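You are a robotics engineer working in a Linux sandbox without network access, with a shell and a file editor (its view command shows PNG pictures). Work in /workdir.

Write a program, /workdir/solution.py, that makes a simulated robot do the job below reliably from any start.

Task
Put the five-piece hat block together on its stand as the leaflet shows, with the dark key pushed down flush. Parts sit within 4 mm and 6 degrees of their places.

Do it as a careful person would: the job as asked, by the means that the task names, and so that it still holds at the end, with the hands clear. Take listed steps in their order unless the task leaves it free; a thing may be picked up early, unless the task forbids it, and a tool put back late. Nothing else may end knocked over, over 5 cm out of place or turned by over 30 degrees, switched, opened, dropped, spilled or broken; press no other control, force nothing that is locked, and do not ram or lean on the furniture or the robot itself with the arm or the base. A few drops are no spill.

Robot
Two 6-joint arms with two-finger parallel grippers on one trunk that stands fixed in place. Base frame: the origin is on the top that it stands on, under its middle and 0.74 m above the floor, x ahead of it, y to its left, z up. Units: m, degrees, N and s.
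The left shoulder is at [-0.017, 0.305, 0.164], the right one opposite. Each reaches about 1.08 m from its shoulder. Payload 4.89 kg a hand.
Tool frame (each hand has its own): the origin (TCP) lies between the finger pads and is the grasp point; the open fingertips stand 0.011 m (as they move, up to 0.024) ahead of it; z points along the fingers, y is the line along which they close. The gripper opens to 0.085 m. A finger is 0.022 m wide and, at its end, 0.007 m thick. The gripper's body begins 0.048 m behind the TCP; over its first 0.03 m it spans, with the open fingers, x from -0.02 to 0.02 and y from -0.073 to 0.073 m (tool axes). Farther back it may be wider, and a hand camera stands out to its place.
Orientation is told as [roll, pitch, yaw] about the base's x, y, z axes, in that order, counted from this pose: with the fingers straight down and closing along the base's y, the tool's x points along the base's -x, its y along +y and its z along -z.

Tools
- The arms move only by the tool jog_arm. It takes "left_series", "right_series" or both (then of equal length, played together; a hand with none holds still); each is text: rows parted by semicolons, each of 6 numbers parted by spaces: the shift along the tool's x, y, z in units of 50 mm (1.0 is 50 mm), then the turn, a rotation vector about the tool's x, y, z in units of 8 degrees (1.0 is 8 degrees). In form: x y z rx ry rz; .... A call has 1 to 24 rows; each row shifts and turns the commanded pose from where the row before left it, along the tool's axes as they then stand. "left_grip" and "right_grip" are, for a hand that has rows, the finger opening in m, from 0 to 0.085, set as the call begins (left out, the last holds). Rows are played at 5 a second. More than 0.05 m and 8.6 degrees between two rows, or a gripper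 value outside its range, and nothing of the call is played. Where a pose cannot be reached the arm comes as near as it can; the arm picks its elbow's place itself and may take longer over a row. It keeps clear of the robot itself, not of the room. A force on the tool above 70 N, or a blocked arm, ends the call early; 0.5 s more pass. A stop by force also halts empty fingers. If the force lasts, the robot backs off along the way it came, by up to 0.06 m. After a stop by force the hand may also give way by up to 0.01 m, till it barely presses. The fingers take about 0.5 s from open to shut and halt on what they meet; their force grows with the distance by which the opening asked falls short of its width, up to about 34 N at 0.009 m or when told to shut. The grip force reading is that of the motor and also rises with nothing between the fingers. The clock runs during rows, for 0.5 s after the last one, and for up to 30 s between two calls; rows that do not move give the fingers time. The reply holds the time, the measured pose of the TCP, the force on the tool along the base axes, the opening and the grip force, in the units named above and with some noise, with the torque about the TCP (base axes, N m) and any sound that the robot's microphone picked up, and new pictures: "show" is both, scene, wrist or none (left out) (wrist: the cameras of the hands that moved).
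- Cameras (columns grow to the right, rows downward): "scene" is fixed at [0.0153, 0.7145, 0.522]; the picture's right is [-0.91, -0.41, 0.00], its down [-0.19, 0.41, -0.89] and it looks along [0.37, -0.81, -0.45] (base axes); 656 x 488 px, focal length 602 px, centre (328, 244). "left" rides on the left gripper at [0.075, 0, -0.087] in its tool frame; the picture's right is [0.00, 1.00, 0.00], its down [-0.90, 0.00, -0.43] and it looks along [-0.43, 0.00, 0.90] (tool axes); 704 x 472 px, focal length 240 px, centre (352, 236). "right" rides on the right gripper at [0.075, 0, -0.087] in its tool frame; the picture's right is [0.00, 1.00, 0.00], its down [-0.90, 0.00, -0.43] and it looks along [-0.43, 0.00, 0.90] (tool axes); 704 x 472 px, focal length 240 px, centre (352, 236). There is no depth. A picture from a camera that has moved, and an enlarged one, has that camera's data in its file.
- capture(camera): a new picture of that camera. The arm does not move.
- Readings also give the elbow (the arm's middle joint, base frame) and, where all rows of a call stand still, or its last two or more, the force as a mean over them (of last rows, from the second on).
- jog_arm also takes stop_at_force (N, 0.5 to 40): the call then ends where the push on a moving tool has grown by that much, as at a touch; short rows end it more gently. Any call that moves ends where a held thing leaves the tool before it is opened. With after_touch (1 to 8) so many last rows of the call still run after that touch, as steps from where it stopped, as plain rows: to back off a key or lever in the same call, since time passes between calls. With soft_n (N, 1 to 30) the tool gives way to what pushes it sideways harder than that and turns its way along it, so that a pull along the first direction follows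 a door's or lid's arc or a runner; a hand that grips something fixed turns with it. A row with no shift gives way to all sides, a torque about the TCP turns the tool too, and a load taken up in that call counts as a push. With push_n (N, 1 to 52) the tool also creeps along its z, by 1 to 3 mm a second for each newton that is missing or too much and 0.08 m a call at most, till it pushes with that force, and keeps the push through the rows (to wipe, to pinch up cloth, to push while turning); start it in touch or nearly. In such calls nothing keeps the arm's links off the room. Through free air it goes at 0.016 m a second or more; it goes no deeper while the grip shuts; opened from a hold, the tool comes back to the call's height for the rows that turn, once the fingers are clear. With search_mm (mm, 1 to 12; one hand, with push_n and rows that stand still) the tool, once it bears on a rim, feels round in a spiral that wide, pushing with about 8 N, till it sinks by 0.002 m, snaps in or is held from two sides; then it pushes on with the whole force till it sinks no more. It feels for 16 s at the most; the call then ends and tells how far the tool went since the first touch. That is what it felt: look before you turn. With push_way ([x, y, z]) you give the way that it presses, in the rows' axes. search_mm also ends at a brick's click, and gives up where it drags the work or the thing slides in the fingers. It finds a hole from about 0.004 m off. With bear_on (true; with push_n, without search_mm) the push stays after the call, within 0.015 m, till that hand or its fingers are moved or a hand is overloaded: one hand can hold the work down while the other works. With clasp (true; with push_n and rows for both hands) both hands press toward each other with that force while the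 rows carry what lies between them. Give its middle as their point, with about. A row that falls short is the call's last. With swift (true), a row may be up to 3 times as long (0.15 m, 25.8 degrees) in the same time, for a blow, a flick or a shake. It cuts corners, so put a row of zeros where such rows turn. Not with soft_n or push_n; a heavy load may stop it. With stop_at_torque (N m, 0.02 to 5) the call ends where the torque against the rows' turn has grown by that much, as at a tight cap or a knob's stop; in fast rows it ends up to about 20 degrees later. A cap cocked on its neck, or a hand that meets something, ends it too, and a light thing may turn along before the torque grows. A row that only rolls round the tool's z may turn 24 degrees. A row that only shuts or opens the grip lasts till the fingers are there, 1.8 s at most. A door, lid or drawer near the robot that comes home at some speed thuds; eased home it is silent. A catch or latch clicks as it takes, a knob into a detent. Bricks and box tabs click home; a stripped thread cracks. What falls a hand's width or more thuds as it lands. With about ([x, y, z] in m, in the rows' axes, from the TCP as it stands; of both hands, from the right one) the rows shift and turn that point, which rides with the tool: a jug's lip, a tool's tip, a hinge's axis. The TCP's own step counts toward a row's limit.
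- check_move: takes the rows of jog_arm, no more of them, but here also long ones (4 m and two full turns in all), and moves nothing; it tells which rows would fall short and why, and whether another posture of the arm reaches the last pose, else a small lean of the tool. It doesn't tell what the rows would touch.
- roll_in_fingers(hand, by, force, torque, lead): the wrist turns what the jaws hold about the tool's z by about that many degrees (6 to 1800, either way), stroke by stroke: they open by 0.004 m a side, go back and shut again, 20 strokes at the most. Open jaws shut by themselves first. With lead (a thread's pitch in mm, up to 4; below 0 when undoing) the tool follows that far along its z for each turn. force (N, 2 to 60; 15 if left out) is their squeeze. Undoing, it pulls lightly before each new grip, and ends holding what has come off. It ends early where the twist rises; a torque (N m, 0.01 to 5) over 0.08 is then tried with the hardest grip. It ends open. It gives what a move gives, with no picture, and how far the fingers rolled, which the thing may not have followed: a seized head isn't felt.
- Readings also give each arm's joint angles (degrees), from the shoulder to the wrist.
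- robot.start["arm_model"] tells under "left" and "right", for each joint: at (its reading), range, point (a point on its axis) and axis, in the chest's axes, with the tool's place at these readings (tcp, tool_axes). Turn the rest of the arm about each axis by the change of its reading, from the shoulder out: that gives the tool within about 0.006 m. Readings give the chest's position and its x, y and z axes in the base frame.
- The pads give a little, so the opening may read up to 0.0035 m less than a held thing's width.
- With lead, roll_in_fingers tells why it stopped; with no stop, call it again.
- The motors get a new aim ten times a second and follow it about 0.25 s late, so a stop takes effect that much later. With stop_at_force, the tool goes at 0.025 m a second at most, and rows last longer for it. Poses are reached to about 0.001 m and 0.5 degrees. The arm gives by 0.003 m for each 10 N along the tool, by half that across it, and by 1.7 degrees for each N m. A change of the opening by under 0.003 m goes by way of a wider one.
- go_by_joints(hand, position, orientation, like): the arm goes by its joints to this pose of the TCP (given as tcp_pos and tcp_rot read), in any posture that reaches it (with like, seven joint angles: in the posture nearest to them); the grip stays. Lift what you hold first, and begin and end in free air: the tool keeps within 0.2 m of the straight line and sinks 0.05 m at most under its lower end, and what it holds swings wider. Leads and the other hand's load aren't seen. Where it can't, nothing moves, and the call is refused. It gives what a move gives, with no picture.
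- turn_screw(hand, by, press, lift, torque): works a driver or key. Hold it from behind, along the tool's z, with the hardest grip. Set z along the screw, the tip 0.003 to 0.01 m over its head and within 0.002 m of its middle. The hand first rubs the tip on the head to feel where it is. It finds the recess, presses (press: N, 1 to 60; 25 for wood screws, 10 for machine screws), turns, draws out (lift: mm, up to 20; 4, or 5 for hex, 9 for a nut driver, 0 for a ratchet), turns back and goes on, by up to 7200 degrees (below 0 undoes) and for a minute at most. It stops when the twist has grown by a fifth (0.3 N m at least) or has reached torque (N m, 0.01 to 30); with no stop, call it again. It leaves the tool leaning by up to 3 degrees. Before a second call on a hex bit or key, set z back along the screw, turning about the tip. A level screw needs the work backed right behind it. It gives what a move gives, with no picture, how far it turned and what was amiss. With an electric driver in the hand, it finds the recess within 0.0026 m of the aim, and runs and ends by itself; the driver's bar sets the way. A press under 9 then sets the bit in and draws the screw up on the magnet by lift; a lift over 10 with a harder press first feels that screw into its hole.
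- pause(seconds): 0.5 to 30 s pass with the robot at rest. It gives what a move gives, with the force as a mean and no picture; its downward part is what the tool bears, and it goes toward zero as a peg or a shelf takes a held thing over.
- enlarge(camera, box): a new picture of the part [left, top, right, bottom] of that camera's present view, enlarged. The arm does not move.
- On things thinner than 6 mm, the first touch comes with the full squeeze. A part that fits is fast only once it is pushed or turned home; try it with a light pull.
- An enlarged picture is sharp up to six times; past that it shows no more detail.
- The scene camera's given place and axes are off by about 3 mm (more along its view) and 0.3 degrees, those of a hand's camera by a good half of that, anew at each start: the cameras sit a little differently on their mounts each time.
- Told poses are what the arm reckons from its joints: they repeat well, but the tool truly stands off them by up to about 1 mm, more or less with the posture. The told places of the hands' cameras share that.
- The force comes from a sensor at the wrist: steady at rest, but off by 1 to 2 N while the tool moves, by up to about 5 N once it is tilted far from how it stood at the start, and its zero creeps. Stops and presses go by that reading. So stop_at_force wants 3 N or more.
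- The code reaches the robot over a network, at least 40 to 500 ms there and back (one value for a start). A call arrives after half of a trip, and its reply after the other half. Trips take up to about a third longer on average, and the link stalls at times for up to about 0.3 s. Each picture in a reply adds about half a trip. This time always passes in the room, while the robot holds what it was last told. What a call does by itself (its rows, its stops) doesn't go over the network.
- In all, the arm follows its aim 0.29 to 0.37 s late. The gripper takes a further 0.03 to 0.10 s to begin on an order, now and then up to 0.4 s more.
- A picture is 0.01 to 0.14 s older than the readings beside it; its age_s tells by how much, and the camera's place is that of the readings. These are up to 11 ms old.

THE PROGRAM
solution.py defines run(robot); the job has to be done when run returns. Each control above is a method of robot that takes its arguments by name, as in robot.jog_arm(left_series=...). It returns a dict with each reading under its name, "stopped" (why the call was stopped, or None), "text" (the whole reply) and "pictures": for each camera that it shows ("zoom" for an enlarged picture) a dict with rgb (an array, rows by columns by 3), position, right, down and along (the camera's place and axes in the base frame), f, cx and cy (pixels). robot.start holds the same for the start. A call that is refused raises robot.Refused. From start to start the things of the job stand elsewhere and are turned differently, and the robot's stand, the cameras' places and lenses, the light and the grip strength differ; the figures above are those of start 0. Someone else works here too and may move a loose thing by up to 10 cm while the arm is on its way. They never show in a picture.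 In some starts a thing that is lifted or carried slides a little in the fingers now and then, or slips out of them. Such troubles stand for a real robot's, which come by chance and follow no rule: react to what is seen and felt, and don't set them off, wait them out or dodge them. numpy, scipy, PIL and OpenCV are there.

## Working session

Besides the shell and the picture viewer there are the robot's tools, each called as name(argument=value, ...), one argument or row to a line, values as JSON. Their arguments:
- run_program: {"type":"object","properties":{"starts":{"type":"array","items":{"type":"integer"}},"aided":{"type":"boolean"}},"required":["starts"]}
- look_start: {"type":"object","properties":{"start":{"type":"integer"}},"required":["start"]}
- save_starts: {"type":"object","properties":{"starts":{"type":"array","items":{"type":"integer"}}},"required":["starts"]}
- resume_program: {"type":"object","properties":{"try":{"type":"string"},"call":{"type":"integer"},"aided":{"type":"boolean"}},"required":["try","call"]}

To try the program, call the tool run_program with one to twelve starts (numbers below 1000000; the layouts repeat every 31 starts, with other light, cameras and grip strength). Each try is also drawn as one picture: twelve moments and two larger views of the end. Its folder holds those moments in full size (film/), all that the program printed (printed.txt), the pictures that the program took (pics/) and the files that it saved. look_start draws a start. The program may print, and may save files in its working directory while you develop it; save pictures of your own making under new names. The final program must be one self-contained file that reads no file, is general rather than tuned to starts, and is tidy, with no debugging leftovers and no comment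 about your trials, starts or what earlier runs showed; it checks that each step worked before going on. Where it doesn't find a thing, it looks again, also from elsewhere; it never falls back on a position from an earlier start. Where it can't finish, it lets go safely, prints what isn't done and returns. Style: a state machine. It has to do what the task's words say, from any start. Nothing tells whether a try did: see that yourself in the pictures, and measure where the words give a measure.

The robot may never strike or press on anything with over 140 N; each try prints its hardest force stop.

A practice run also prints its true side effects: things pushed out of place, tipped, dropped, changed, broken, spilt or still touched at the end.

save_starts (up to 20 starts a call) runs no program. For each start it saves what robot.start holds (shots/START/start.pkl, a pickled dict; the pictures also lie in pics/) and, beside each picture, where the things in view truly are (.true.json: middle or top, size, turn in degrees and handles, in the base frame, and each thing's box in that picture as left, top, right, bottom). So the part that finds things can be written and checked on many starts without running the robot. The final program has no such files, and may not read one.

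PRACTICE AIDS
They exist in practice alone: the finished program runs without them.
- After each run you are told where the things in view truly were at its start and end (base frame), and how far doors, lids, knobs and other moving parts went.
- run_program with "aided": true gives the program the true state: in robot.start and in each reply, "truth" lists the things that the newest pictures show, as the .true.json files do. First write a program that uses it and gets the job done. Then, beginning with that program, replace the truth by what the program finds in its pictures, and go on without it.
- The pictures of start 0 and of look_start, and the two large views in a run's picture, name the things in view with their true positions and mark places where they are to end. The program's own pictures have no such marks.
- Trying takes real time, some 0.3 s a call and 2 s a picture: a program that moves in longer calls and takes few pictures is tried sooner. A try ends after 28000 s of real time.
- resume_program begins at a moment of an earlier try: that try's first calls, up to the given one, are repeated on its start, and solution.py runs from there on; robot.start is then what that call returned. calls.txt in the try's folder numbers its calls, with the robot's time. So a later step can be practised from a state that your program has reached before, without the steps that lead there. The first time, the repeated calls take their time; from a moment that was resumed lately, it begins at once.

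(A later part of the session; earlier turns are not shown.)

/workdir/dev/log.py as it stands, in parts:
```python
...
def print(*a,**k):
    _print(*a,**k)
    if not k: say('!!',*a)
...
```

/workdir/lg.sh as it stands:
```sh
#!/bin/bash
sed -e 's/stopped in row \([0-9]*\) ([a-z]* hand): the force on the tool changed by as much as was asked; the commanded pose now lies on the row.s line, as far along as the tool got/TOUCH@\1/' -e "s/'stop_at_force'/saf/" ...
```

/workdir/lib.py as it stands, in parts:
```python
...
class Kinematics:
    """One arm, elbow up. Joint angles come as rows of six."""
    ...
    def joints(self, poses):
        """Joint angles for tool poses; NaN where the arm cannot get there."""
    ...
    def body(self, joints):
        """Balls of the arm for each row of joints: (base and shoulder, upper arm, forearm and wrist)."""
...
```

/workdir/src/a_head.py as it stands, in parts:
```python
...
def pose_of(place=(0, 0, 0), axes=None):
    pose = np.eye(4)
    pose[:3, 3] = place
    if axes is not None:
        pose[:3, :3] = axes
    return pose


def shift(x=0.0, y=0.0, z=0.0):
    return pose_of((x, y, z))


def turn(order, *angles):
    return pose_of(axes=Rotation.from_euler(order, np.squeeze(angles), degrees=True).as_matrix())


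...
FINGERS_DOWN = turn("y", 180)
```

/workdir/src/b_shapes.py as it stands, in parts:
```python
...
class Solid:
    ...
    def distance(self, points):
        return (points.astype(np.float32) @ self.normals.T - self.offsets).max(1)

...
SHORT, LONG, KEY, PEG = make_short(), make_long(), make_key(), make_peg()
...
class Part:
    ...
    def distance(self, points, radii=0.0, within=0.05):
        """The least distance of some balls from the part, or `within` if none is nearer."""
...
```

run_program(
  starts=[0,2,4,7,8,9,12,14,15,20,22,27],
)

```text
start 0: the program crashed; ended at 105 s after 42 calls; force stops 0; side effects: none; picture: runs/010_start0/film.png
truly, at the start (base frame, m): hat block stand middle [0.287, -0.042, 0.015], turned -90.0 degrees; oval block collar middle [0.3, 0.235, 0.02], turned -90.0 degrees; brass block peg middle [0.315, 0.099, 0.024], turned 69.0 degrees; long block piece middle [0.21, -0.47, 0.063], turned -150.0 degrees; short block piece middle [0.384, -0.403, 0.063], turned 32.0 degrees; long block piece middle [0.322, -0.25, 0.063], turned 83.0 degrees; short block piece middle [0.176, -0.26, 0.063], turned 34.0 degrees; dark block key middle [0.281, -0.34, 0.063], turned -97.0 degrees; hat block leaflet middle [0.552, -0.021, 0.133], turned -90.0 degrees; collar board middle [0.3, 0.235, 0.01], turned -90.0 degrees
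truly, at the end (base frame, m): hat block stand middle [0.287, -0.042, 0.015], turned -90.0 degrees; oval block collar middle [0.3, 0.235, 0.02], turned -90.0 degrees; brass block peg middle [0.315, 0.099, 0.024], turned 69.0 degrees; long block piece middle [0.21, -0.47, 0.063], turned -150.0 degrees; short block piece middle [0.384, -0.403, 0.063], turned 32.0 degrees; long block piece middle [0.322, -0.25, 0.063], turned 83.0 degrees; short block piece middle [0.176, -0.26, 0.063], turned 34.0 degrees; dark block key middle [0.281, -0.34, 0.063], turned -97.0 degrees; collar board middle [0.3, 0.235, 0.01], turned -90.0 degrees; hat block leaflet middle [0.552, -0.021, 0.133], turned -90.0 degrees; block piece board middle [0.281, -0.34, 0.004], turned -97.0 degrees
Traceback (most recent call last):
  File "solution.py", line 1576, in run
    try: _run(robot)
         ~~~~^^^^^^^
  File "solution.py", line 1516, in run
    Job(robot).run()
    ~~~~~~~~~~~~~~^^
  File "solution.py", line 1164, in run
    state = state()
  File "solution.py", line 1527, in g
    r=f(*a,**k); after(r,b,*a,**k); return r
  File "solution.py", line 1309, in choose
    if not self.inspect(arm, part):
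           ~~~~~~~~~~~~^^^^^^^^^^^
  File "solution.py", line 1332, in inspect
    return self.confirm([self.cell.picture(arm)])
           ~~~~~~~~~~~~^^^^^^^^^^^^^^^^^^^^^^^^^^
  File "solution.py", line 1527, in g
    r=f(*a,**k); after(r,b,*a,**k); return r
  File "solution.py", line 1219, in confirm
    share, length = fit({trial: (KNOWN,)}, views, [other for other in self.known if other is not thing], CLOSE_REACHES)[trial]
                    ~~~^^^^^^^^^^^^^^^^^^^^^^^^^^^^^^^^^^^^^^^^^^^^^^^^^^^^^^^^^^^^^^^^^^^^^^^^^^^^^^^^^^^^^^^^^^^^^^^^
  File "solution.py", line 1526, in g
    b=before(*a,**k) if before else None
      ~~~~~~^^^^^^^^
TypeError: _fb() takes from 2 to 3 positional arguments but 4 were given

start 2: the program crashed; ended at 102 s after 42 calls; force stops 0; side effects: none; picture: runs/010_start2/film.png
truly, at the start (base frame, m): hat block stand middle [0.352, 0.064, 0.015], turned -92.0 degrees; oval block collar middle [0.36, 0.396, 0.02], turned -89.0 degrees; brass block peg middle [0.362, 0.219, 0.032], turned 166.0 degrees; long block piece middle [0.335, -0.336, 0.063], turned 88.0 degrees; short block piece middle [0.372, -0.253, 0.063], turned 104.0 degrees; long block piece middle [0.237, -0.144, 0.063], turned 90.0 degrees; short block piece middle [0.432, -0.113, 0.063], turned -2.0 degrees; dark block key middle [0.097, 0.032, 0.032], turned 174.0 degrees; hat block leaflet middle [0.6, 0.06, 0.133], turned -90.0 degrees; block piece board middle [0.35, -0.235, 0.004], turned -90.0 degrees; collar board middle [0.345, 0.336, 0.01], turned -91.0 degrees
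truly, at the end (base frame, m): hat block stand middle [0.352, 0.064, 0.015], turned -92.0 degrees; oval block collar middle [0.36, 0.396, 0.02], turned -89.0 degrees; brass block peg middle [0.362, 0.219, 0.032], turned 166.0 degrees; long block piece middle [0.335, -0.336, 0.063], turned 88.0 degrees; short block piece middle [0.372, -0.253, 0.063], turned 104.0 degrees; long block piece middle [0.237, -0.144, 0.063], turned 90.0 degrees; short block piece middle [0.432, -0.113, 0.063], turned -2.0 degrees; dark block key middle [0.097, 0.032, 0.032], turned 174.0 degrees; collar board middle [0.345, 0.336, 0.01], turned -91.0 degrees; hat block leaflet middle [0.6, 0.06, 0.133], turned -90.0 degrees
Traceback (most recent call last):
  File "solution.py", line 1576, in run
    try: _run(robot)
         ~~~~^^^^^^^
  File "solution.py", line 1516, in run
    Job(robot).run()
    ~~~~~~~~~~~~~~^^
  File "solution.py", line 1164, in run
    state = state()
  File "solution.py", line 1527, in g
    r=f(*a,**k); after(r,b,*a,**k); return r
  File "solution.py", line 1309, in choose
    if not self.inspect(arm, part):
           ~~~~~~~~~~~~^^^^^^^^^^^
  File "solution.py", line 1332, in inspect
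    return self.confirm([self.cell.picture(arm)])
           ~~~~~~~~~~~~^^^^^^^^^^^^^^^^^^^^^^^^^^
  File "solution.py", line 1527, in g
    r=f(*a,**k); after(r,b,*a,**k); return r
  File "solution.py", line 1219, in confirm
    share, length = fit({trial: (KNOWN,)}, views, [other for other in self.known if other is not thing], CLOSE_REACHES)[trial]
                    ~~~^^^^^^^^^^^^^^^^^^^^^^^^^^^^^^^^^^^^^^^^^^^^^^^^^^^^^^^^^^^^^^^^^^^^^^^^^^^^^^^^^^^^^^^^^^^^^^^^
  File "solution.py", line 1526, in g
    b=before(*a,**k) if before else None
      ~~~~~~^^^^^^^^
TypeError: _fb() takes from 2 to 3 positional arguments but 4 were given

start 4: the program crashed; ended at 110 s after 42 calls; force stops 0; side effects: block key is still touched; picture: runs/010_start4/film.png
truly, at the start (base frame, m): hat block stand middle [0.295, 0.01, 0.015], turned -90.0 degrees; oval block collar middle [0.252, 0.316, 0.02], turned -7.0 degrees; brass block peg middle [0.178, 0.17, 0.032], turned -120.0 degrees; long block piece middle [0.365, -0.419, 0.063], turned -132.0 degrees; short block piece middle [0.092, -0.115, 0.055], turned 45.0 degrees; long block piece middle [0.399, -0.259, 0.063], turned -83.0 degrees; short block piece middle [0.012, -0.217, 0.055], turned 171.0 degrees; dark block key middle [0.195, -0.323, 0.063], turned -113.0 degrees; hat block leaflet middle [0.55, 0.01, 0.133], turned -90.0 degrees; block piece board middle [0.3, -0.285, 0.004], turned -90.0 degrees
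truly, at the end (base frame, m): hat block stand middle [0.295, 0.01, 0.015], turned -90.0 degrees; oval block collar middle [0.252, 0.316, 0.02], turned -7.0 degrees; brass block peg middle [0.178, 0.17, 0.032], turned -120.0 degrees; long block piece middle [0.365, -0.419, 0.063], turned -132.0 degrees; short block piece middle [0.092, -0.115, 0.055], turned 45.0 degrees; long block piece middle [0.399, -0.259, 0.063], turned -83.0 degrees; short block piece middle [0.012, -0.217, 0.055], turned 171.0 degrees; dark block key middle [0.202, -0.326, 0.066], turned -113.0 degrees; collar board middle [0.283, 0.283, 0.01], turned -93.0 degrees; hat block leaflet middle [0.55, 0.01, 0.133], turned -90.0 degrees; block piece board middle [0.3, -0.285, 0.004], turned -90.0 degrees
Traceback (most recent call last):
  File "solution.py", line 1576, in run
    try: _run(robot)
         ~~~~^^^^^^^
  File "solution.py", line 1516, in run
    Job(robot).run()
    ~~~~~~~~~~~~~~^^
  File "solution.py", line 1164, in run
    state = state()
  File "solution.py", line 1527, in g
    r=f(*a,**k); after(r,b,*a,**k); return r
  File "solution.py", line 1309, in choose
    if not self.inspect(arm, part):
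           ~~~~~~~~~~~~^^^^^^^^^^^
  File "solution.py", line 1332, in inspect
    return self.confirm([self.cell.picture(arm)])
           ~~~~~~~~~~~~^^^^^^^^^^^^^^^^^^^^^^^^^^
  File "solution.py", line 1527, in g
    r=f(*a,**k); after(r,b,*a,**k); return r
  File "solution.py", line 1219, in confirm
    share, length = fit({trial: (KNOWN,)}, views, [other for other in self.known if other is not thing], CLOSE_REACHES)[trial]
                    ~~~^^^^^^^^^^^^^^^^^^^^^^^^^^^^^^^^^^^^^^^^^^^^^^^^^^^^^^^^^^^^^^^^^^^^^^^^^^^^^^^^^^^^^^^^^^^^^^^^
  File "solution.py", line 1526, in g
    b=before(*a,**k) if before else None
      ~~~~~~^^^^^^^^
TypeError: _fb() takes from 2 to 3 positional arguments but 4 were given

start 7: the program crashed; ended at 112 s after 42 calls; force stops 0; side effects: none; picture: runs/010_start7/film.png
truly, at the start (base frame, m): hat block stand middle [0.352, 0.053, 0.015], turned -91.0 degrees; oval block collar middle [0.35, 0.335, 0.02], turned -90.0 degrees; brass block peg middle [0.342, 0.197, 0.024], turned 128.0 degrees; long block piece middle [0.474, -0.25, 0.063], turned 75.0 degrees; short block piece middle [0.339, -0.233, 0.063], turned -152.0 degrees; long block piece middle [0.38, -0.14, 0.063], turned 90.0 degrees; short block piece middle [0.23, -0.151, 0.063], turned -93.0 degrees; dark block key middle [0.23, -0.243, 0.04], turned -55.0 degrees; hat block leaflet middle [0.6, 0.06, 0.133], turned -90.0 degrees; block piece board middle [0.35, -0.235, 0.004], turned -90.0 degrees; collar board middle [0.35, 0.335, 0.01], turned -90.0 degrees
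truly, at the end (base frame, m): hat block stand middle [0.352, 0.053, 0.015], turned -91.0 degrees; oval block collar middle [0.35, 0.335, 0.02], turned -90.0 degrees; brass block peg middle [0.342, 0.197, 0.024], turned 128.0 degrees; long block piece middle [0.474, -0.25, 0.063], turned 75.0 degrees; short block piece middle [0.339, -0.233, 0.063], turned -152.0 degrees; long block piece middle [0.38, -0.14, 0.063], turned 90.0 degrees; short block piece middle [0.23, -0.151, 0.063], turned -93.0 degrees; dark block key middle [0.23, -0.243, 0.04], turned -55.0 degrees; collar board middle [0.35, 0.335, 0.01], turned -90.0 degrees; hat block leaflet middle [0.6, 0.06, 0.133], turned -90.0 degrees
Traceback (most recent call last):
  File "solution.py", line 1576, in run
    try: _run(robot)
         ~~~~^^^^^^^
  File "solution.py", line 1516, in run
    Job(robot).run()
    ~~~~~~~~~~~~~~^^
  File "solution.py", line 1164, in run
    state = state()
  File "solution.py", line 1527, in g
    r=f(*a,**k); after(r,b,*a,**k); return r
  File "solution.py", line 1309, in choose
    if not self.inspect(arm, part):
           ~~~~~~~~~~~~^^^^^^^^^^^
  File "solution.py", line 1332, in inspect
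    return self.confirm([self.cell.picture(arm)])
           ~~~~~~~~~~~~^^^^^^^^^^^^^^^^^^^^^^^^^^
  File "solution.py", line 1527, in g
    r=f(*a,**k); after(r,b,*a,**k); return r
  File "solution.py", line 1219, in confirm
    share, length = fit({trial: (KNOWN,)}, views, [other for other in self.known if other is not thing], CLOSE_REACHES)[trial]
                    ~~~^^^^^^^^^^^^^^^^^^^^^^^^^^^^^^^^^^^^^^^^^^^^^^^^^^^^^^^^^^^^^^^^^^^^^^^^^^^^^^^^^^^^^^^^^^^^^^^^
  File "solution.py", line 1526, in g
    b=before(*a,**k) if before else None
      ~~~~~~^^^^^^^^
TypeError: _fb() takes from 2 to 3 positional arguments but 4 were given

start 8: the program crashed; ended at 115 s after 45 calls; force stops 0; side effects: none; picture: runs/010_start8/film.png
truly, at the start (base frame, m): hat block stand middle [0.339, -0.002, 0.015], turned -90.0 degrees; oval block collar middle [0.302, 0.319, 0.02], turned 156.0 degrees; brass block peg middle [0.406, 0.141, 0.024], turned 53.0 degrees; long block piece middle [0.328, -0.48, 0.059], turned -62.0 degrees; short block piece middle [0.544, -0.322, 0.022], turned -81.0 degrees; long block piece middle [0.198, -0.18, 0.063], turned -103.0 degrees; short block piece middle [0.153, -0.28, 0.059], turned 62.0 degrees; dark block key middle [0.286, -0.301, 0.063], turned 40.0 degrees; hat block leaflet middle [0.6, 0.01, 0.133], turned -90.0 degrees; block piece board middle [0.326, -0.305, 0.004], turned -92.0 degrees; collar board middle [0.343, 0.294, 0.01], turned -87.0 degrees
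truly, at the end (base frame, m): hat block stand middle [0.339, -0.002, 0.015], turned -90.0 degrees; oval block collar middle [0.302, 0.319, 0.02], turned 156.0 degrees; brass block peg middle [0.406, 0.141, 0.024], turned 53.0 degrees; long block piece middle [0.328, -0.48, 0.059], turned -62.0 degrees; short block piece middle [0.544, -0.322, 0.022], turned -81.0 degrees; long block piece middle [0.198, -0.18, 0.063], turned -103.0 degrees; short block piece middle [0.155, -0.28, 0.059], turned 64.0 degrees; dark block key middle [0.287, -0.301, 0.063], turned 40.0 degrees; hat block leaflet middle [0.6, 0.01, 0.133], turned -90.0 degrees; block piece board middle [0.326, -0.305, 0.004], turned -92.0 degrees; collar board middle [0.343, 0.294, 0.01], turned -87.0 degrees
Setback: the right arm was stopped on its way: stopped in row 15 (right hand): the arm was blocked (upper arm on something outside); the commanded pose is now the measured one
Traceback (most recent call last):
  File "solution.py", line 1576, in run
    try: _run(robot)
         ~~~~^^^^^^^
  File "solution.py", line 1516, in run
    Job(robot).run()
    ~~~~~~~~~~~~~~^^
  File "solution.py", line 1164, in run
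    state = state()
  File "solution.py", line 1527, in g
    r=f(*a,**k); after(r,b,*a,**k); return r
  File "solution.py", line 1242, in review
    self.confirm(views)
    ~~~~~~~~~~~~^^^^^^^
  File "solution.py", line 1527, in g
    r=f(*a,**k); after(r,b,*a,**k); return r
  File "solution.py", line 1219, in confirm
    share, length = fit({trial: (KNOWN,)}, views, [other for other in self.known if other is not thing], CLOSE_REACHES)[trial]
                    ~~~^^^^^^^^^^^^^^^^^^^^^^^^^^^^^^^^^^^^^^^^^^^^^^^^^^^^^^^^^^^^^^^^^^^^^^^^^^^^^^^^^^^^^^^^^^^^^^^^
  File "solution.py", line 1526, in g
    b=before(*a,**k) if before else None
      ~~~~~~^^^^^^^^
TypeError: _fb() takes from 2 to 3 positional arguments but 4 were given

start 9: the program crashed; ended at 131 s after 59 calls; force stops 0; side effects: none; picture: runs/010_start9/film.png
truly, at the start (base frame, m): hat block stand middle [0.356, 0.044, 0.015], turned -90.0 degrees; oval block collar middle [0.345, 0.336, 0.02], turned -93.0 degrees; brass block peg middle [0.303, 0.189, 0.008], turned -3.0 degrees; long block piece middle [0.326, -0.406, 0.06], turned -31.0 degrees; short block piece middle [0.575, -0.268, 0.055], turned -101.0 degrees; long block piece middle [0.38, -0.14, 0.063], turned 90.0 degrees; short block piece middle [0.148, -0.087, 0.055], turned -120.0 degrees; dark block key middle [0.384, -0.247, 0.063], turned -91.0 degrees; hat block leaflet middle [0.61, 0.047, 0.133], turned -90.0 degrees; block piece board middle [0.35, -0.235, 0.004], turned -90.0 degrees; collar board middle [0.345, 0.336, 0.01], turned -93.0 degrees
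truly, at the end (base frame, m): hat block stand middle [0.356, 0.044, 0.015], turned -90.0 degrees; oval block collar middle [0.345, 0.336, 0.02], turned -93.0 degrees; brass block peg middle [0.303, 0.189, 0.008], turned -3.0 degrees; long block piece middle [0.326, -0.406, 0.06], turned -31.0 degrees; short block piece middle [0.575, -0.268, 0.055], turned -101.0 degrees; long block piece middle [0.38, -0.14, 0.063], turned 90.0 degrees; short block piece middle [0.148, -0.087, 0.055], turned -120.0 degrees; dark block key middle [0.384, -0.247, 0.063], turned -91.0 degrees; collar board middle [0.345, 0.336, 0.01], turned -93.0 degrees; hat block leaflet middle [0.61, 0.047, 0.133], turned -90.0 degrees; block piece board middle [0.35, -0.235, 0.004], turned -90.0 degrees
Traceback (most recent call last):
  File "solution.py", line 1576, in run
    try: _run(robot)
         ~~~~^^^^^^^
  File "solution.py", line 1516, in run
    Job(robot).run()
    ~~~~~~~~~~~~~~^^
  File "solution.py", line 1164, in run
    state = state()
  File "solution.py", line 1527, in g
    r=f(*a,**k); after(r,b,*a,**k); return r
  File "solution.py", line 1309, in choose
    if not self.inspect(arm, part):
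           ~~~~~~~~~~~~^^^^^^^^^^^
  File "solution.py", line 1332, in inspect
    return self.confirm([self.cell.picture(arm)])
           ~~~~~~~~~~~~^^^^^^^^^^^^^^^^^^^^^^^^^^
  File "solution.py", line 1527, in g
    r=f(*a,**k); after(r,b,*a,**k); return r
  File "solution.py", line 1219, in confirm
    share, length = fit({trial: (KNOWN,)}, views, [other for other in self.known if other is not thing], CLOSE_REACHES)[trial]
                    ~~~^^^^^^^^^^^^^^^^^^^^^^^^^^^^^^^^^^^^^^^^^^^^^^^^^^^^^^^^^^^^^^^^^^^^^^^^^^^^^^^^^^^^^^^^^^^^^^^^
  File "solution.py", line 1526, in g
    b=before(*a,**k) if before else None
      ~~~~~~^^^^^^^^
TypeError: _fb() takes from 2 to 3 positional arguments but 4 were given

start 12: the program crashed; ended at 148 s after 60 calls; force stops 0; side effects: none; picture: runs/010_start12/film.png
truly, at the start (base frame, m): hat block stand middle [0.327, 0.051, 0.015], turned -90.0 degrees; oval block collar middle [0.35, 0.335, 0.02], turned -90.0 degrees; brass block peg middle [0.317, 0.201, 0.024], turned -127.0 degrees; long block piece middle [0.341, -0.395, 0.062], turned 38.0 degrees; short block piece middle [0.144, -0.152, 0.055], turned -130.0 degrees; long block piece middle [0.384, -0.139, 0.063], turned 90.0 degrees; short block piece middle [0.457, -0.232, 0.063], turned 52.0 degrees; dark block key middle [0.173, -0.273, 0.055], turned 65.0 degrees; hat block leaflet middle [0.61, 0.038, 0.133], turned -90.0 degrees; block piece board middle [0.359, -0.233, 0.004], turned -90.0 degrees; collar board middle [0.35, 0.335, 0.01], turned -90.0 degrees
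truly, at the end (base frame, m): hat block stand middle [0.327, 0.051, 0.015], turned -90.0 degrees; oval block collar middle [0.35, 0.335, 0.02], turned -90.0 degrees; brass block peg middle [0.317, 0.201, 0.024], turned -127.0 degrees; long block piece middle [0.342, -0.395, 0.062], turned 38.0 degrees; short block piece middle [0.144, -0.152, 0.055], turned -130.0 degrees; long block piece middle [0.385, -0.139, 0.063], turned 90.0 degrees; short block piece middle [0.458, -0.232, 0.063], turned 52.0 degrees; dark block key middle [0.177, -0.273, 0.055], turned 65.0 degrees; hat block leaflet middle [0.61, 0.038, 0.133], turned -90.0 degrees; block piece board middle [0.36, -0.233, 0.004], turned -90.0 degrees; collar board middle [0.35, 0.335, 0.01], turned -90.0 degrees
Setback: the right arm was stopped on its way: stopped in row 10 (right hand): the arm was blocked (upper arm on something outside); the commanded pose is now the measured one
Traceback (most recent call last):
  File "solution.py", line 1576, in run
    try: _run(robot)
         ~~~~^^^^^^^
  File "solution.py", line 1516, in run
    Job(robot).run()
    ~~~~~~~~~~~~~~^^
  File "solution.py", line 1164, in run
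    state = state()
  File "solution.py", line 1527, in g
    r=f(*a,**k); after(r,b,*a,**k); return r
  File "solution.py", line 1242, in review
    self.confirm(views)
    ~~~~~~~~~~~~^^^^^^^
  File "solution.py", line 1527, in g
    r=f(*a,**k); after(r,b,*a,**k); return r
  File "solution.py", line 1219, in confirm
    share, length = fit({trial: (KNOWN,)}, views, [other for other in self.known if other is not thing], CLOSE_REACHES)[trial]
                    ~~~^^^^^^^^^^^^^^^^^^^^^^^^^^^^^^^^^^^^^^^^^^^^^^^^^^^^^^^^^^^^^^^^^^^^^^^^^^^^^^^^^^^^^^^^^^^^^^^^
  File "solution.py", line 1526, in g
    b=before(*a,**k) if before else None
      ~~~~~~^^^^^^^^
TypeError: _fb() takes from 2 to 3 positional arguments but 4 were given

start 14: the program crashed; ended at 110 s after 44 calls; force stops 0; side effects: none; picture: runs/010_start14/film.png
truly, at the start (base frame, m): hat block stand middle [0.301, 0.099, 0.015], turned -91.0 degrees; oval block collar middle [0.29, 0.392, 0.02], turned -91.0 degrees; brass block peg middle [0.35, 0.249, 0.024], turned -120.0 degrees; long block piece middle [0.398, -0.367, 0.058], turned -78.0 degrees; short block piece middle [0.511, -0.203, 0.022], turned -89.0 degrees; long block piece middle [0.202, -0.076, 0.063], turned -99.0 degrees; short block piece middle [0.041, -0.175, 0.055], turned 4.0 degrees; dark block key middle [0.273, -0.409, 0.027], turned -75.0 degrees; hat block leaflet middle [0.551, 0.103, 0.133], turned -90.0 degrees; collar board middle [0.29, 0.392, 0.01], turned -91.0 degrees; block piece board middle [0.3, -0.185, 0.004], turned -90.0 degrees
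truly, at the end (base frame, m): hat block stand middle [0.301, 0.099, 0.015], turned -91.0 degrees; oval block collar middle [0.29, 0.392, 0.02], turned -91.0 degrees; brass block peg middle [0.35, 0.249, 0.024], turned -120.0 degrees; long block piece middle [0.398, -0.367, 0.058], turned -78.0 degrees; short block piece middle [0.511, -0.203, 0.022], turned -89.0 degrees; long block piece middle [0.202, -0.076, 0.063], turned -99.0 degrees; short block piece middle [0.041, -0.175, 0.055], turned 4.0 degrees; dark block key middle [0.273, -0.409, 0.027], turned -75.0 degrees; hat block leaflet middle [0.551, 0.103, 0.133], turned -90.0 degrees; collar board middle [0.29, 0.392, 0.01], turned -91.0 degrees; block piece board middle [0.3, -0.185, 0.004], turned -90.0 degrees
Traceback (most recent call last):
  File "solution.py", line 1576, in run
    try: _run(robot)
         ~~~~^^^^^^^
  File "solution.py", line 1516, in run
    Job(robot).run()
    ~~~~~~~~~~~~~~^^
  File "solution.py", line 1164, in run
    state = state()
  File "solution.py", line 1527, in g
    r=f(*a,**k); after(r,b,*a,**k); return r
  File "solution.py", line 1309, in choose
    if not self.inspect(arm, part):
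           ~~~~~~~~~~~~^^^^^^^^^^^
  File "solution.py", line 1332, in inspect
    return self.confirm([self.cell.picture(arm)])
           ~~~~~~~~~~~~^^^^^^^^^^^^^^^^^^^^^^^^^^
  File "solution.py", line 1527, in g
    r=f(*a,**k); after(r,b,*a,**k); return r
  File "solution.py", line 1219, in confirm
    share, length = fit({trial: (KNOWN,)}, views, [other for other in self.known if other is not thing], CLOSE_REACHES)[trial]
                    ~~~^^^^^^^^^^^^^^^^^^^^^^^^^^^^^^^^^^^^^^^^^^^^^^^^^^^^^^^^^^^^^^^^^^^^^^^^^^^^^^^^^^^^^^^^^^^^^^^^
  File "solution.py", line 1526, in g
    b=before(*a,**k) if before else None
      ~~~~~~^^^^^^^^
TypeError: _fb() takes from 2 to 3 positional arguments but 4 were given

start 15: the program crashed; ended at 108 s after 43 calls; force stops 0; side effects: none; picture: runs/010_start15/film.png
truly, at the start (base frame, m): hat block stand middle [0.337, 0.053, 0.015], turned -101.0 degrees; oval block collar middle [0.35, 0.385, 0.02], turned -96.0 degrees; brass block peg middle [0.29, 0.216, 0.032], turned 146.0 degrees; long block piece middle [0.337, -0.38, 0.063], turned 57.0 degrees; short block piece middle [0.588, -0.22, 0.055], turned -98.0 degrees; long block piece middle [0.325, -0.16, 0.063], turned 95.0 degrees; short block piece middle [0.124, -0.249, 0.022], turned -3.0 degrees; dark block key middle [0.384, -0.255, 0.063], turned 116.0 degrees; hat block leaflet middle [0.6, 0.06, 0.133], turned -90.0 degrees; block piece board middle [0.332, -0.252, 0.004], turned -92.0 degrees; collar board middle [0.35, 0.335, 0.01], turned -90.0 degrees
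truly, at the end (base frame, m): hat block stand middle [0.337, 0.053, 0.015], turned -101.0 degrees; oval block collar middle [0.35, 0.385, 0.02], turned -96.0 degrees; brass block peg middle [0.29, 0.216, 0.032], turned 146.0 degrees; long block piece middle [0.337, -0.38, 0.063], turned 57.0 degrees; short block piece middle [0.588, -0.22, 0.055], turned -98.0 degrees; long block piece middle [0.325, -0.16, 0.063], turned 95.0 degrees; dark block key middle [0.384, -0.255, 0.063], turned 116.0 degrees; collar board middle [0.35, 0.335, 0.01], turned -90.0 degrees; hat block leaflet middle [0.6, 0.06, 0.133], turned -90.0 degrees
Traceback (most recent call last):
  File "solution.py", line 1576, in run
    try: _run(robot)
         ~~~~^^^^^^^
  File "solution.py", line 1516, in run
    Job(robot).run()
    ~~~~~~~~~~~~~~^^
  File "solution.py", line 1164, in run
    state = state()
  File "solution.py", line 1527, in g
    r=f(*a,**k); after(r,b,*a,**k); return r
  File "solution.py", line 1309, in choose
    if not self.inspect(arm, part):
           ~~~~~~~~~~~~^^^^^^^^^^^
  File "solution.py", line 1332, in inspect
    return self.confirm([self.cell.picture(arm)])
           ~~~~~~~~~~~~^^^^^^^^^^^^^^^^^^^^^^^^^^
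  File "solution.py", line 1527, in g
    r=f(*a,**k); after(r,b,*a,**k); return r
  File "solution.py", line 1219, in confirm
    share, length = fit({trial: (KNOWN,)}, views, [other for other in self.known if other is not thing], CLOSE_REACHES)[trial]
                    ~~~^^^^^^^^^^^^^^^^^^^^^^^^^^^^^^^^^^^^^^^^^^^^^^^^^^^^^^^^^^^^^^^^^^^^^^^^^^^^^^^^^^^^^^^^^^^^^^^^
  File "solution.py", line 1526, in g
    b=before(*a,**k) if before else None
      ~~~~~~^^^^^^^^
TypeError: _fb() takes from 2 to 3 positional arguments but 4 were given

start 20: the program crashed; ended at 108 s after 46 calls; force stops 0; side effects: none; picture: runs/010_start20/film.png
truly, at the start (base frame, m): hat block stand middle [0.358, 0.062, 0.015], turned -88.0 degrees; oval block collar middle [0.327, 0.343, 0.02], turned -97.0 degrees; brass block peg middle [0.349, 0.196, 0.017], turned 160.0 degrees; long block piece middle [0.303, -0.37, 0.063], turned -65.0 degrees; short block piece middle [0.457, -0.347, 0.063], turned -6.0 degrees; long block piece middle [0.273, -0.115, 0.063], turned 98.0 degrees; short block piece middle [0.455, -0.224, 0.063], turned -65.0 degrees; dark block key middle [0.333, -0.221, 0.063], turned 157.0 degrees; hat block leaflet middle [0.6, 0.06, 0.133], turned -90.0 degrees; block piece board middle [0.343, -0.238, 0.004], turned -91.0 degrees
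truly, at the end (base frame, m): hat block stand middle [0.358, 0.062, 0.015], turned -88.0 degrees; oval block collar middle [0.327, 0.343, 0.02], turned -97.0 degrees; brass block peg middle [0.349, 0.196, 0.017], turned 160.0 degrees; long block piece middle [0.303, -0.37, 0.063], turned -65.0 degrees; short block piece middle [0.457, -0.347, 0.063], turned -6.0 degrees; long block piece middle [0.273, -0.115, 0.063], turned 98.0 degrees; short block piece middle [0.455, -0.224, 0.063], turned -65.0 degrees; dark block key middle [0.333, -0.221, 0.063], turned 157.0 degrees; collar board middle [0.327, 0.343, 0.01], turned -97.0 degrees; hat block leaflet middle [0.6, 0.06, 0.133], turned -90.0 degrees
Traceback (most recent call last):
  File "solution.py", line 1576, in run
    try: _run(robot)
         ~~~~^^^^^^^
  File "solution.py", line 1516, in run
    Job(robot).run()
    ~~~~~~~~~~~~~~^^
  File "solution.py", line 1164, in run
    state = state()
  File "solution.py", line 1527, in g
    r=f(*a,**k); after(r,b,*a,**k); return r
  File "solution.py", line 1309, in choose
    if not self.inspect(arm, part):
           ~~~~~~~~~~~~^^^^^^^^^^^
  File "solution.py", line 1332, in inspect
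    return self.confirm([self.cell.picture(arm)])
           ~~~~~~~~~~~~^^^^^^^^^^^^^^^^^^^^^^^^^^
  File "solution.py", line 1527, in g
    r=f(*a,**k); after(r,b,*a,**k); return r
  File "solution.py", line 1219, in confirm
    share, length = fit({trial: (KNOWN,)}, views, [other for other in self.known if other is not thing], CLOSE_REACHES)[trial]
                    ~~~^^^^^^^^^^^^^^^^^^^^^^^^^^^^^^^^^^^^^^^^^^^^^^^^^^^^^^^^^^^^^^^^^^^^^^^^^^^^^^^^^^^^^^^^^^^^^^^^
  File "solution.py", line 1526, in g
    b=before(*a,**k) if before else None
      ~~~~~~^^^^^^^^
TypeError: _fb() takes from 2 to 3 positional arguments but 4 were given

start 22: the program crashed; ended at 254 s after 101 calls; force stops 0; side effects: none; picture: runs/010_start22/film.png
truly, at the start (base frame, m): hat block stand middle [0.29, 0.068, 0.015], turned -93.0 degrees; oval block collar middle [0.295, 0.34, 0.02], turned -89.0 degrees; brass block peg middle [0.23, 0.193, 0.008], turned -20.0 degrees; long block piece middle [0.362, -0.389, 0.062], turned -16.0 degrees; short block piece middle [0.512, -0.216, 0.055], turned 84.0 degrees; long block piece middle [0.33, -0.14, 0.063], turned 90.0 degrees; short block piece middle [0.062, -0.173, 0.055], turned -89.0 degrees; dark block key middle [0.186, -0.108, 0.063], turned -161.0 degrees; hat block leaflet middle [0.558, 0.071, 0.133], turned -91.0 degrees; collar board middle [0.295, 0.34, 0.01], turned -89.0 degrees
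truly, at the end (base frame, m): hat block stand middle [0.29, 0.068, 0.015], turned -93.0 degrees; oval block collar middle [0.295, 0.34, 0.02], turned -89.0 degrees; brass block peg middle [0.23, 0.193, 0.008], turned -20.0 degrees; long block piece middle [0.362, -0.389, 0.062], turned -16.0 degrees; short block piece middle [0.512, -0.216, 0.055], turned 84.0 degrees; long block piece middle [0.33, -0.14, 0.063], turned 90.0 degrees; short block piece middle [0.062, -0.173, 0.055], turned -89.0 degrees; dark block key middle [0.186, -0.108, 0.063], turned -161.0 degrees; collar board middle [0.295, 0.34, 0.01], turned -89.0 degrees; block piece board middle [0.3, -0.235, 0.004], turned -90.0 degrees
Setback: not found: peg
Traceback (most recent call last):
  File "solution.py", line 1576, in run
    try: _run(robot)
         ~~~~^^^^^^^
  File "solution.py", line 1516, in run
    Job(robot).run()
    ~~~~~~~~~~~~~~^^
  File "solution.py", line 1164, in run
    state = state()
  File "solution.py", line 1527, in g
    r=f(*a,**k); after(r,b,*a,**k); return r
  File "solution.py", line 1242, in review
    self.confirm(views)
    ~~~~~~~~~~~~^^^^^^^
  File "solution.py", line 1527, in g
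    r=f(*a,**k); after(r,b,*a,**k); return r
  File "solution.py", line 1219, in confirm
    share, length = fit({trial: (KNOWN,)}, views, [other for other in self.known if other is not thing], CLOSE_REACHES)[trial]
                    ~~~^^^^^^^^^^^^^^^^^^^^^^^^^^^^^^^^^^^^^^^^^^^^^^^^^^^^^^^^^^^^^^^^^^^^^^^^^^^^^^^^^^^^^^^^^^^^^^^^
  File "solution.py", line 1526, in g
    b=before(*a,**k) if before else None
      ~~~~~~^^^^^^^^
TypeError: _fb() takes from 2 to 3 positional arguments but 4 were given

start 27: the program crashed; ended at 129 s after 44 calls; force stops 0; side effects: none; picture: runs/010_start27/film.png
truly, at the start (base frame, m): hat block stand middle [0.319, 0.059, 0.015], turned -83.0 degrees; oval block collar middle [0.35, 0.335, 0.02], turned -90.0 degrees; brass block peg middle [0.35, 0.335, 0.032], turned -90.0 degrees; long block piece middle [0.395, -0.398, 0.061], turned -1.0 degrees; short block piece middle [0.138, -0.105, 0.022], turned 68.0 degrees; long block piece middle [0.38, -0.14, 0.063], turned 90.0 degrees; short block piece middle [0.37, -0.24, 0.063], turned -36.0 degrees; dark block key middle [0.149, -0.29, 0.032], turned -95.0 degrees; block piece board middle [0.35, -0.235, 0.004], turned -90.0 degrees; hat block leaflet middle [0.609, 0.077, 0.133], turned -91.0 degrees; collar board middle [0.35, 0.335, 0.01], turned -90.0 degrees
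truly, at the end (base frame, m): hat block stand middle [0.319, 0.059, 0.015], turned -83.0 degrees; oval block collar middle [0.35, 0.335, 0.02], turned -90.0 degrees; brass block peg middle [0.35, 0.335, 0.032], turned -90.0 degrees; long block piece middle [0.395, -0.398, 0.061], turned -1.0 degrees; short block piece middle [0.138, -0.105, 0.022], turned 68.0 degrees; long block piece middle [0.38, -0.14, 0.063], turned 90.0 degrees; short block piece middle [0.37, -0.24, 0.063], turned -36.0 degrees; dark block key middle [0.149, -0.29, 0.032], turned -95.0 degrees; collar board middle [0.35, 0.335, 0.01], turned -90.0 degrees; hat block leaflet middle [0.609, 0.077, 0.133], turned -91.0 degrees
Traceback (most recent call last):
  File "solution.py", line 1576, in run
    try: _run(robot)
         ~~~~^^^^^^^
  File "solution.py", line 1516, in run
    Job(robot).run()
    ~~~~~~~~~~~~~~^^
  File "solution.py", line 1164, in run
    state = state()
  File "solution.py", line 1527, in g
    r=f(*a,**k); after(r,b,*a,**k); return r
  File "solution.py", line 1309, in choose
    if not self.inspect(arm, part):
           ~~~~~~~~~~~~^^^^^^^^^^^
  File "solution.py", line 1332, in inspect
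    return self.confirm([self.cell.picture(arm)])
           ~~~~~~~~~~~~^^^^^^^^^^^^^^^^^^^^^^^^^^
  File "solution.py", line 1527, in g
    r=f(*a,**k); after(r,b,*a,**k); return r
  File "solution.py", line 1219, in confirm
    share, length = fit({trial: (KNOWN,)}, views, [other for other in self.known if other is not thing], CLOSE_REACHES)[trial]
                    ~~~^^^^^^^^^^^^^^^^^^^^^^^^^^^^^^^^^^^^^^^^^^^^^^^^^^^^^^^^^^^^^^^^^^^^^^^^^^^^^^^^^^^^^^^^^^^^^^^^
  File "solution.py", line 1526, in g
    b=before(*a,**k) if before else None
      ~~~~~~^^^^^^^^
TypeError: _fb() takes from 2 to 3 positional arguments but 4 were given
```

```bash
cd /workdir && for s in 4 8 12 22; do echo "--- $s"; ./lg.sh 010_start$s | cut -c1-230 | sed -e 's/array//' ; done; for s in 0 2 7 9 14 15 20 27; do echo "--- $s"; ./lg.sh 010_start$s | grep -E "None|!!|peg" | cut -c1-150; done
```

```text
--- 4
== find real 0s cpu 0s
 search leaflet 9 ('(546.5 9.9 0.0|-0.0 -0.0 0.4)', ([529., 10., 133.])) 2.5s
 search stand 9 ('(296.0 7.6 0.0|-0.0 0.0 -0.1)', ([296., 8., 15.])) 2.7s
 search long piece 9 ('(401.5 -382.3 10.6|0.6 -0.1 137.7)', ([ 368., -420., 66.])) 3.9s
 search long piece 9 ('(393.6 -210.0 9.8|1.1 0.3 -172.8)', ([ 400., -260., 66.])) 4.1s
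 search piece board 9 ('(299.7 -286.6 -0.0|-0.0 -0.0 0.3)', ([ 300., -287., 4.])) 2.4s
 search collar board 9 ('(281.8 282.1 -0.1|0.0 0.0 -2.7)', ([282., 282., 4.])) 2.5s
 search collar 9 ('(250.2 313.1 6.2|0.1 0.3 82.9)', ([250., 313., 18.])) 2.9s
 search short piece 9 ('(136.7 -161.8 -1.2|0.5 -0.7 134.9)', ([ 93., -117., 55.])) 4.1s
 search short piece 9 ('(21.7 -159.9 -0.6|-0.4 -1.1 -99.0)', ([ 12., -221., 56.])) 4.0s
 search key 9 ('(195.6 -325.8 6.1|0.2 0.1 157.0)', ([ 196., -326., 61.])) 2.6s
 search peg 9 ('(176.2 166.7 6.3|0.8 1.1 63.8)', ([177., 167., 30.])) 1.9s
== choose real 240s cpu 39s
 fit#0 [9, 10]
 peg q0.71/0.20 (177.2 169.4 6.7|-0.2 0.3 61.0) d [0.5 2.5 0.4] [ 0.3 -1.3 -2.8]
--- 8
== find real 0s cpu 0s
 search leaflet 9 ('(597.1 9.6 0.1|0.0 -0.0 -0.1)', ([580., 10., 133.])) 2.5s
 search stand 9 ('(340.5 -2.2 0.0|-0.0 -0.0 -0.7)', ([340., -2., 15.])) 2.6s
 search long piece 9 ('(304.5 -427.6 10.5|-5.8 3.4 -152.2)', ([ 328., -479., 60.])) 3.8s
 search long piece 9 ('(210.8 -129.8 8.3|0.6 0.3 166.9)', ([ 199., -179., 64.])) 4.1s
 search piece board 9 ('(325.6 -305.0 -0.1|-0.0 -0.0 -2.4)', ([ 326., -305., 4.])) 2.4s
 search collar board 9 ('(344.5 294.6 -0.1|0.0 0.0 2.9)', ([345., 295., 4.])) 2.5s
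 search collar 9 ('(302.9 320.0 7.8|0.5 -1.0 65.0)', ([303., 320., 20.])) 2.7s
 search short piece 9 ('(497.2 -251.8 21.6|-89.4 -1.0 -97.3)', ([ 544., -321., 23.])) 4.1s
 search short piece 9 ('(216.7 -309.7 15.2|-3.1 7.2 151.5)', ([ 154., -279., 62.])) 4.2s
 search key 9 ('(286.2 -302.6 5.0|0.0 0.1 129.4)', ([ 286., -303., 60.])) 2.6s
 search peg 9 ('(407.2 141.6 -0.6|1.4 -0.6 -3.9)', ([407., 141., 23.])) 2.0s
== choose real 242s cpu 39s
 play right 20 {} -> stopped in row 15 (right hand): the arm was blocked (upper arm on something outside); the commanded pose is now the measured one tcp [ 439.8 -325.9 428.9] miss [ 43.3 17.4 -38.9] F [ 0. -0.1 0.4] w 0.085
!! Setback: the right arm was stopped on its way: stopped in row 15 (right hand): the arm was blocked (upper arm on something outside); the commanded pose is now the measured one
== recover real 258s cpu 39s
== review real 258s cpu 39s
--- 12
== find real 0s cpu 0s
 search leaflet 9 ('(606.4 39.0 0.1|0.0 -0.0 0.3)', ([589., 39., 133.])) 2.6s
 search stand 9 ('(328.7 50.4 0.1|-0.0 -0.0 -0.7)', ([329., 50., 15.])) 2.5s
 search long piece 9 ('(302.8 -421.6 6.7|2.6 3.5 -51.4)', ([ 343., -394., 64.])) 3.8s
 search long piece 9 None 3.8s
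 search piece board 9 ('(359.0 -234.0 -0.0|0.0 -0.0 0.4)', ([ 359., -234., 4.])) 2.5s
 search collar board 9 ('(350.1 334.0 0.0|0.0 -0.0 0.2)', ([350., 334., 4.])) 2.3s
 search collar 9 ('(350.1 334.8 12.6|1.1 -0.2 -0.8)', ([350., 335., 25.])) 2.7s
 search short piece 9 ('(507.5 -270.2 14.1|0.7 -0.4 142.1)', ([ 458., -231., 69.])) 3.9s
 search short piece 9 ('(95.8 -111.4 2.7|-0.2 0.0 -39.6)', ([ 144., -152., 58.])) 4.0s
 search key 9 ('(173.0 -275.0 -1.4|0.6 -0.1 156.0)', ([ 173., -274., 54.])) 3.1s
 search peg 9 ('(318.6 200.4 1.7|0.5 -0.7 4.3)', ([318., 200., 26.])) 2.2s
 search long piece 13 ('(385.9 -190.1 13.3|0.3 -0.0 0.2)', ([ 386., -139., 69.])) 5.2s
== choose real 303s cpu 47s
 play right 13 {} -> stopped in row 10 (right hand): the arm was blocked (upper arm on something outside); the commanded pose is now the measured one tcp [ 337.5 -249.8 381.7] miss [-59. 93.5 -86.1] F [ 0. -0.7 -0.3] w 0.085
!! Setback: the right arm was stopped on its way: stopped in row 10 (right hand): the arm was blocked (upper arm on something outside); the commanded pose is now the measured one
== recover real 307s cpu 47s
== review real 307s cpu 47s
--- 22
== find real 0s cpu 0s
 search leaflet 9 ('(555.0 71.7 0.0|0.0 0.0 -0.5)', ([538., 72., 133.])) 2.2s
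 search stand 9 ('(291.3 68.5 0.0|0.0 0.0 -3.9)', ([291., 69., 15.])) 2.5s
 search long piece 9 ('(329.5 -190.0 11.2|0.5 -0.0 -0.1)', ([ 330., -140., 67.])) 3.5s
 search long piece 9 ('(312.7 -369.0 9.0|-1.1 4.8 -106.4)', ([ 361., -388., 63.])) 3.7s
 search piece board 9 ('(298.2 -233.9 -0.1|-0.0 0.0 -0.1)', ([ 298., -234., 4.])) 2.3s
 search collar board 9 ('(295.1 340.7 -0.0|0.0 0.0 1.3)', ([295., 341., 4.])) 2.2s
 search collar 9 ('(294.8 341.7 10.8|1.1 -0.2 0.6)', ([295., 341., 23.])) 2.6s
 search short piece 9 ('(573.7 -221.7 0.9|-0.4 -0.6 173.6)', ([ 512., -215., 57.])) 3.6s
 search short piece 9 ('(-2.6 -170.6 0.8|-0.6 0.2 -1.2)', ([ 61., -171., 56.])) 3.8s
 search key 9 ('(185.3 -107.5 5.6|-0.2 0.7 109.1)', ([ 185., -107., 61.])) 3.0s
 search peg 9 None 2.2s
 search peg 13 None 3.0s
 search peg 17 None 3.5s
 search peg 21 None 4.1s
 search peg 25 None 5.1s
!! Setback: not found: peg
== recover real 403s cpu 72s
== review real 403s cpu 72s
--- 0
 search peg 9 ('(314.6 99.0 4.9|0.5 -1.0 16.8)', array([314., 99., 29.])) 2.2s
 peg q0.70/0.20 (314.0 97.8 1.2|0.2 -0.1 15.1) d [-0.3 -1. -3.7] [-0.6 0.8 -1.8]
--- 2
 search peg 9 ('(360.3 216.9 8.0|-0.9 0.7 -21.8)', array([361., 217., 32.])) 2.2s
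 peg q0.68/0.21 (361.3 217.2 5.9|0.2 -0.0 -22.2) d [ 0.6 0. -2.1] [ 0.7 -1.1 -0.5]
--- 7
 search peg 9 ('(342.0 194.7 1.5|0.9 -1.2 13.1)', array([342., 194., 25.])) 1.8s
 peg q0.73/0.18 (340.6 196.0 0.5|0.4 0.8 12.4) d [-0.7 1.7 -1. ] [-0.9 1.8 -0.7]
--- 9
 search peg 9 None 2.1s
 search peg 13 ('(302.4 168.1 4.3|72.3 84.0 159.8)', array([303., 192., 5.])) 2.8s
 peg q0.77/0.41 (301.6 165.5 7.9|90.4 82.4 177.6) d [-0.8 -2.6 2.8] [-1.8 2. -0.1]
--- 14
 search peg 9 ('(350.3 251.7 -2.0|-0.1 -1.2 67.7)', array([350., 251., 22.])) 2.1s
 peg q0.73/0.22 (348.9 251.8 -0.6|-0.1 0.1 66.4) d [-1.1 0.6 1.4] [-1.2 0.5 -1.3]
--- 15
 search peg 9 ('(289.9 213.6 6.5|0.4 0.4 30.9)', array([290., 214., 31.])) 2.2s
 peg q0.71/0.19 (290.9 214.3 5.1|0.0 -0.1 33.0) d [ 0.8 0.7 -1.4] [-0.1 -0.6 2.2]
--- 20
 search peg 9 ('(354.0 217.0 8.5|-16.7 63.9 -123.5)', array([348., 196., 19.])) 2.3s
 peg q0.72/0.39 (355.3 217.7 5.7|-14.9 63.0 -119.9) d [ 2. 0.7 -2.4] [-1.2 -0.2 2. ]
--- 27
 search peg 9 ('(350.3 337.0 6.6|0.1 0.2 2.6)', array([350., 337., 31.])) 2.2s
 peg q0.73/0.16 (350.1 333.4 9.4|-1.4 1.1 10.7) d [ 0.1 -3. 2.8] [-1.6 0.7 8.2]
```

View /workdir/runs/010_start12/film.png

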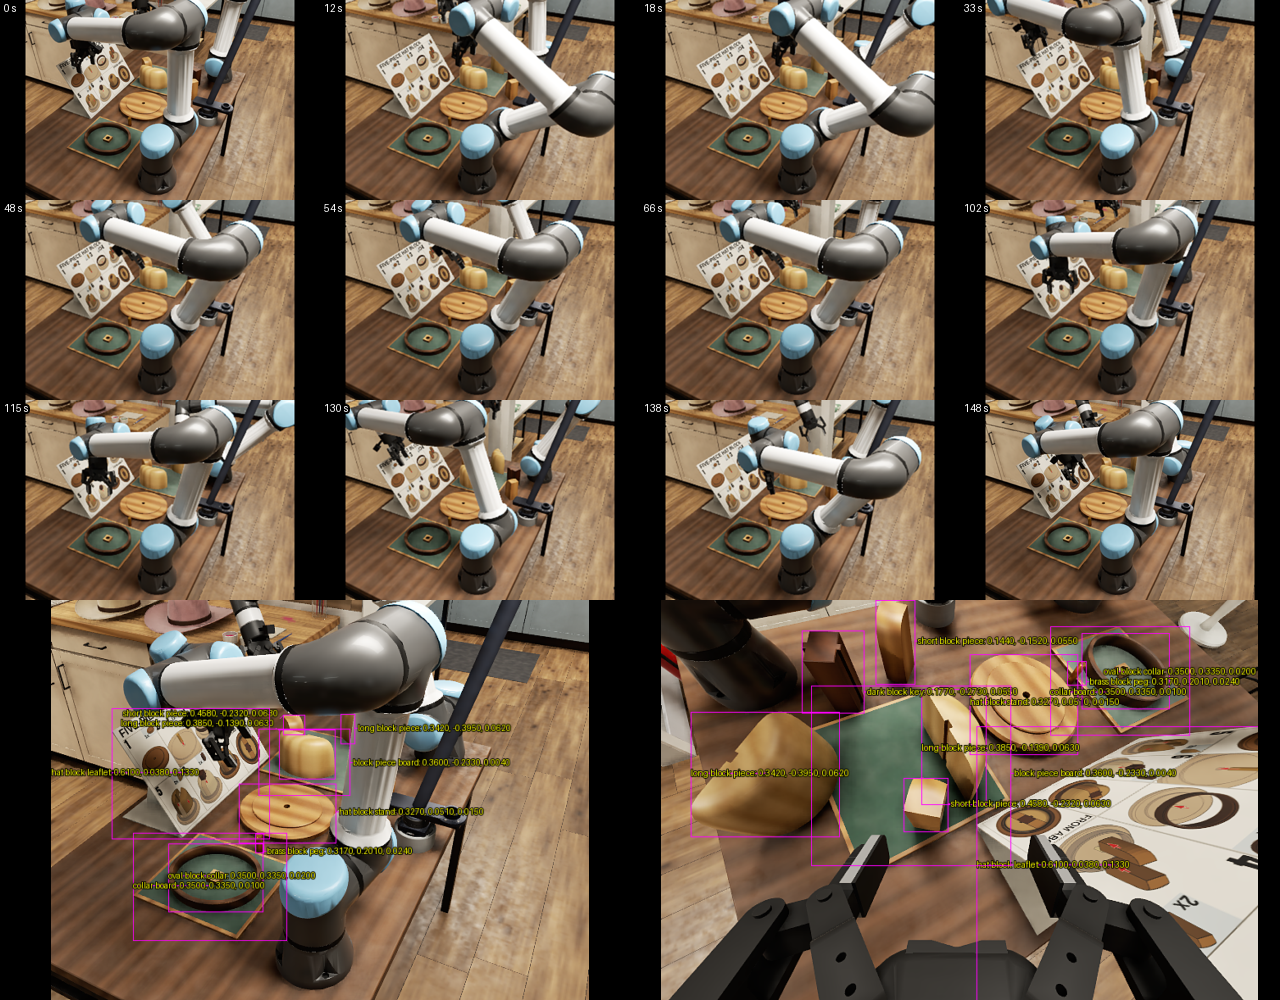

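```bash
cd /workdir && cat > t3.py <<'E'
from ds import *
K=Kinematics('right')
for s,tcp,shape,pose in ((12,(337.5,-249.8,381.7),KEY,shift(.173,-.273,0)@turn('z',155)),(8,(439.8,-325.9,428.9),SHORT,pose_of((.2167,-.3097,.0125))@turn('xyz',-3.1,7.2,151.5)),(4,None,KEY,shift(.195,-.323,.008)@turn('z',157))):
    p=Part(shape,pose)
    out=[]
    for q0 in range(-40,21,5):
        root,upper,outer=K.body([q0,-20,88,68,90,0]); r=root[0]; u=upper[0]
        out.append('%d:%.0f/%.0f'%(q0,1000*p.distance(r[:,:3],r[:,3],0.1),1000*p.distance(u[:,:3],u[:,3],0.1)))
    print(s,' '.join(out))
    if tcp: print('  q0 if fingers down',K.joints(pose_of(np.array(tcp)/1000)@FINGERS_DOWN).round(1))
E
python3 t3.py; ls runs/010_start12/pics | tail -8; ls runs/010_start4/film; tail -5 runs/010_start4/calls.txt
```

```text
12 -40:-7/58 -35:-7/58 -30:-7/59 -25:-6/62 -20:-4/66 -15:3/71 -10:13/77 -5:22/85 0:31/93 5:39/100 10:50/100 15:61/100 20:69/100
  q0 if fingers down [[  7.2 -26.2 104.6  78.4  90.    7.2]]
8 -40:-15/55 -35:-13/57 -30:-10/60 -25:-6/64 -20:-2/67 -15:6/73 -10:14/80 -5:20/87 0:28/94 5:35/100 10:42/100 15:51/100 20:59/100
  q0 if fingers down [[ -6.1 -15.3  90.9  75.6  90.   -6.1]]
4 -40:-14/55 -35:-12/57 -30:-4/59 -25:7/68 -20:16/77 -15:23/86 -10:29/95 -5:37/100 0:45/100 5:51/100 10:51/100 15:51/100 20:51/100
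066_right.json
066_right.png
070_left.json
070_left.png
073_right.json
073_right.png
077_left.json
077_left.png
00_0s.png
01_6s.png
02_16s.png
03_22s.png
04_30s.png
05_37s.png
06_47s.png
07_53s.png
08_59s.png
09_93s.png
10_106s.png
11_110s.png
38 105.9 s jog_arm
39 107.7 s jog_arm
40 108.7 s jog_arm
41 109.0 s enlarge
42 109.3 s capture
```

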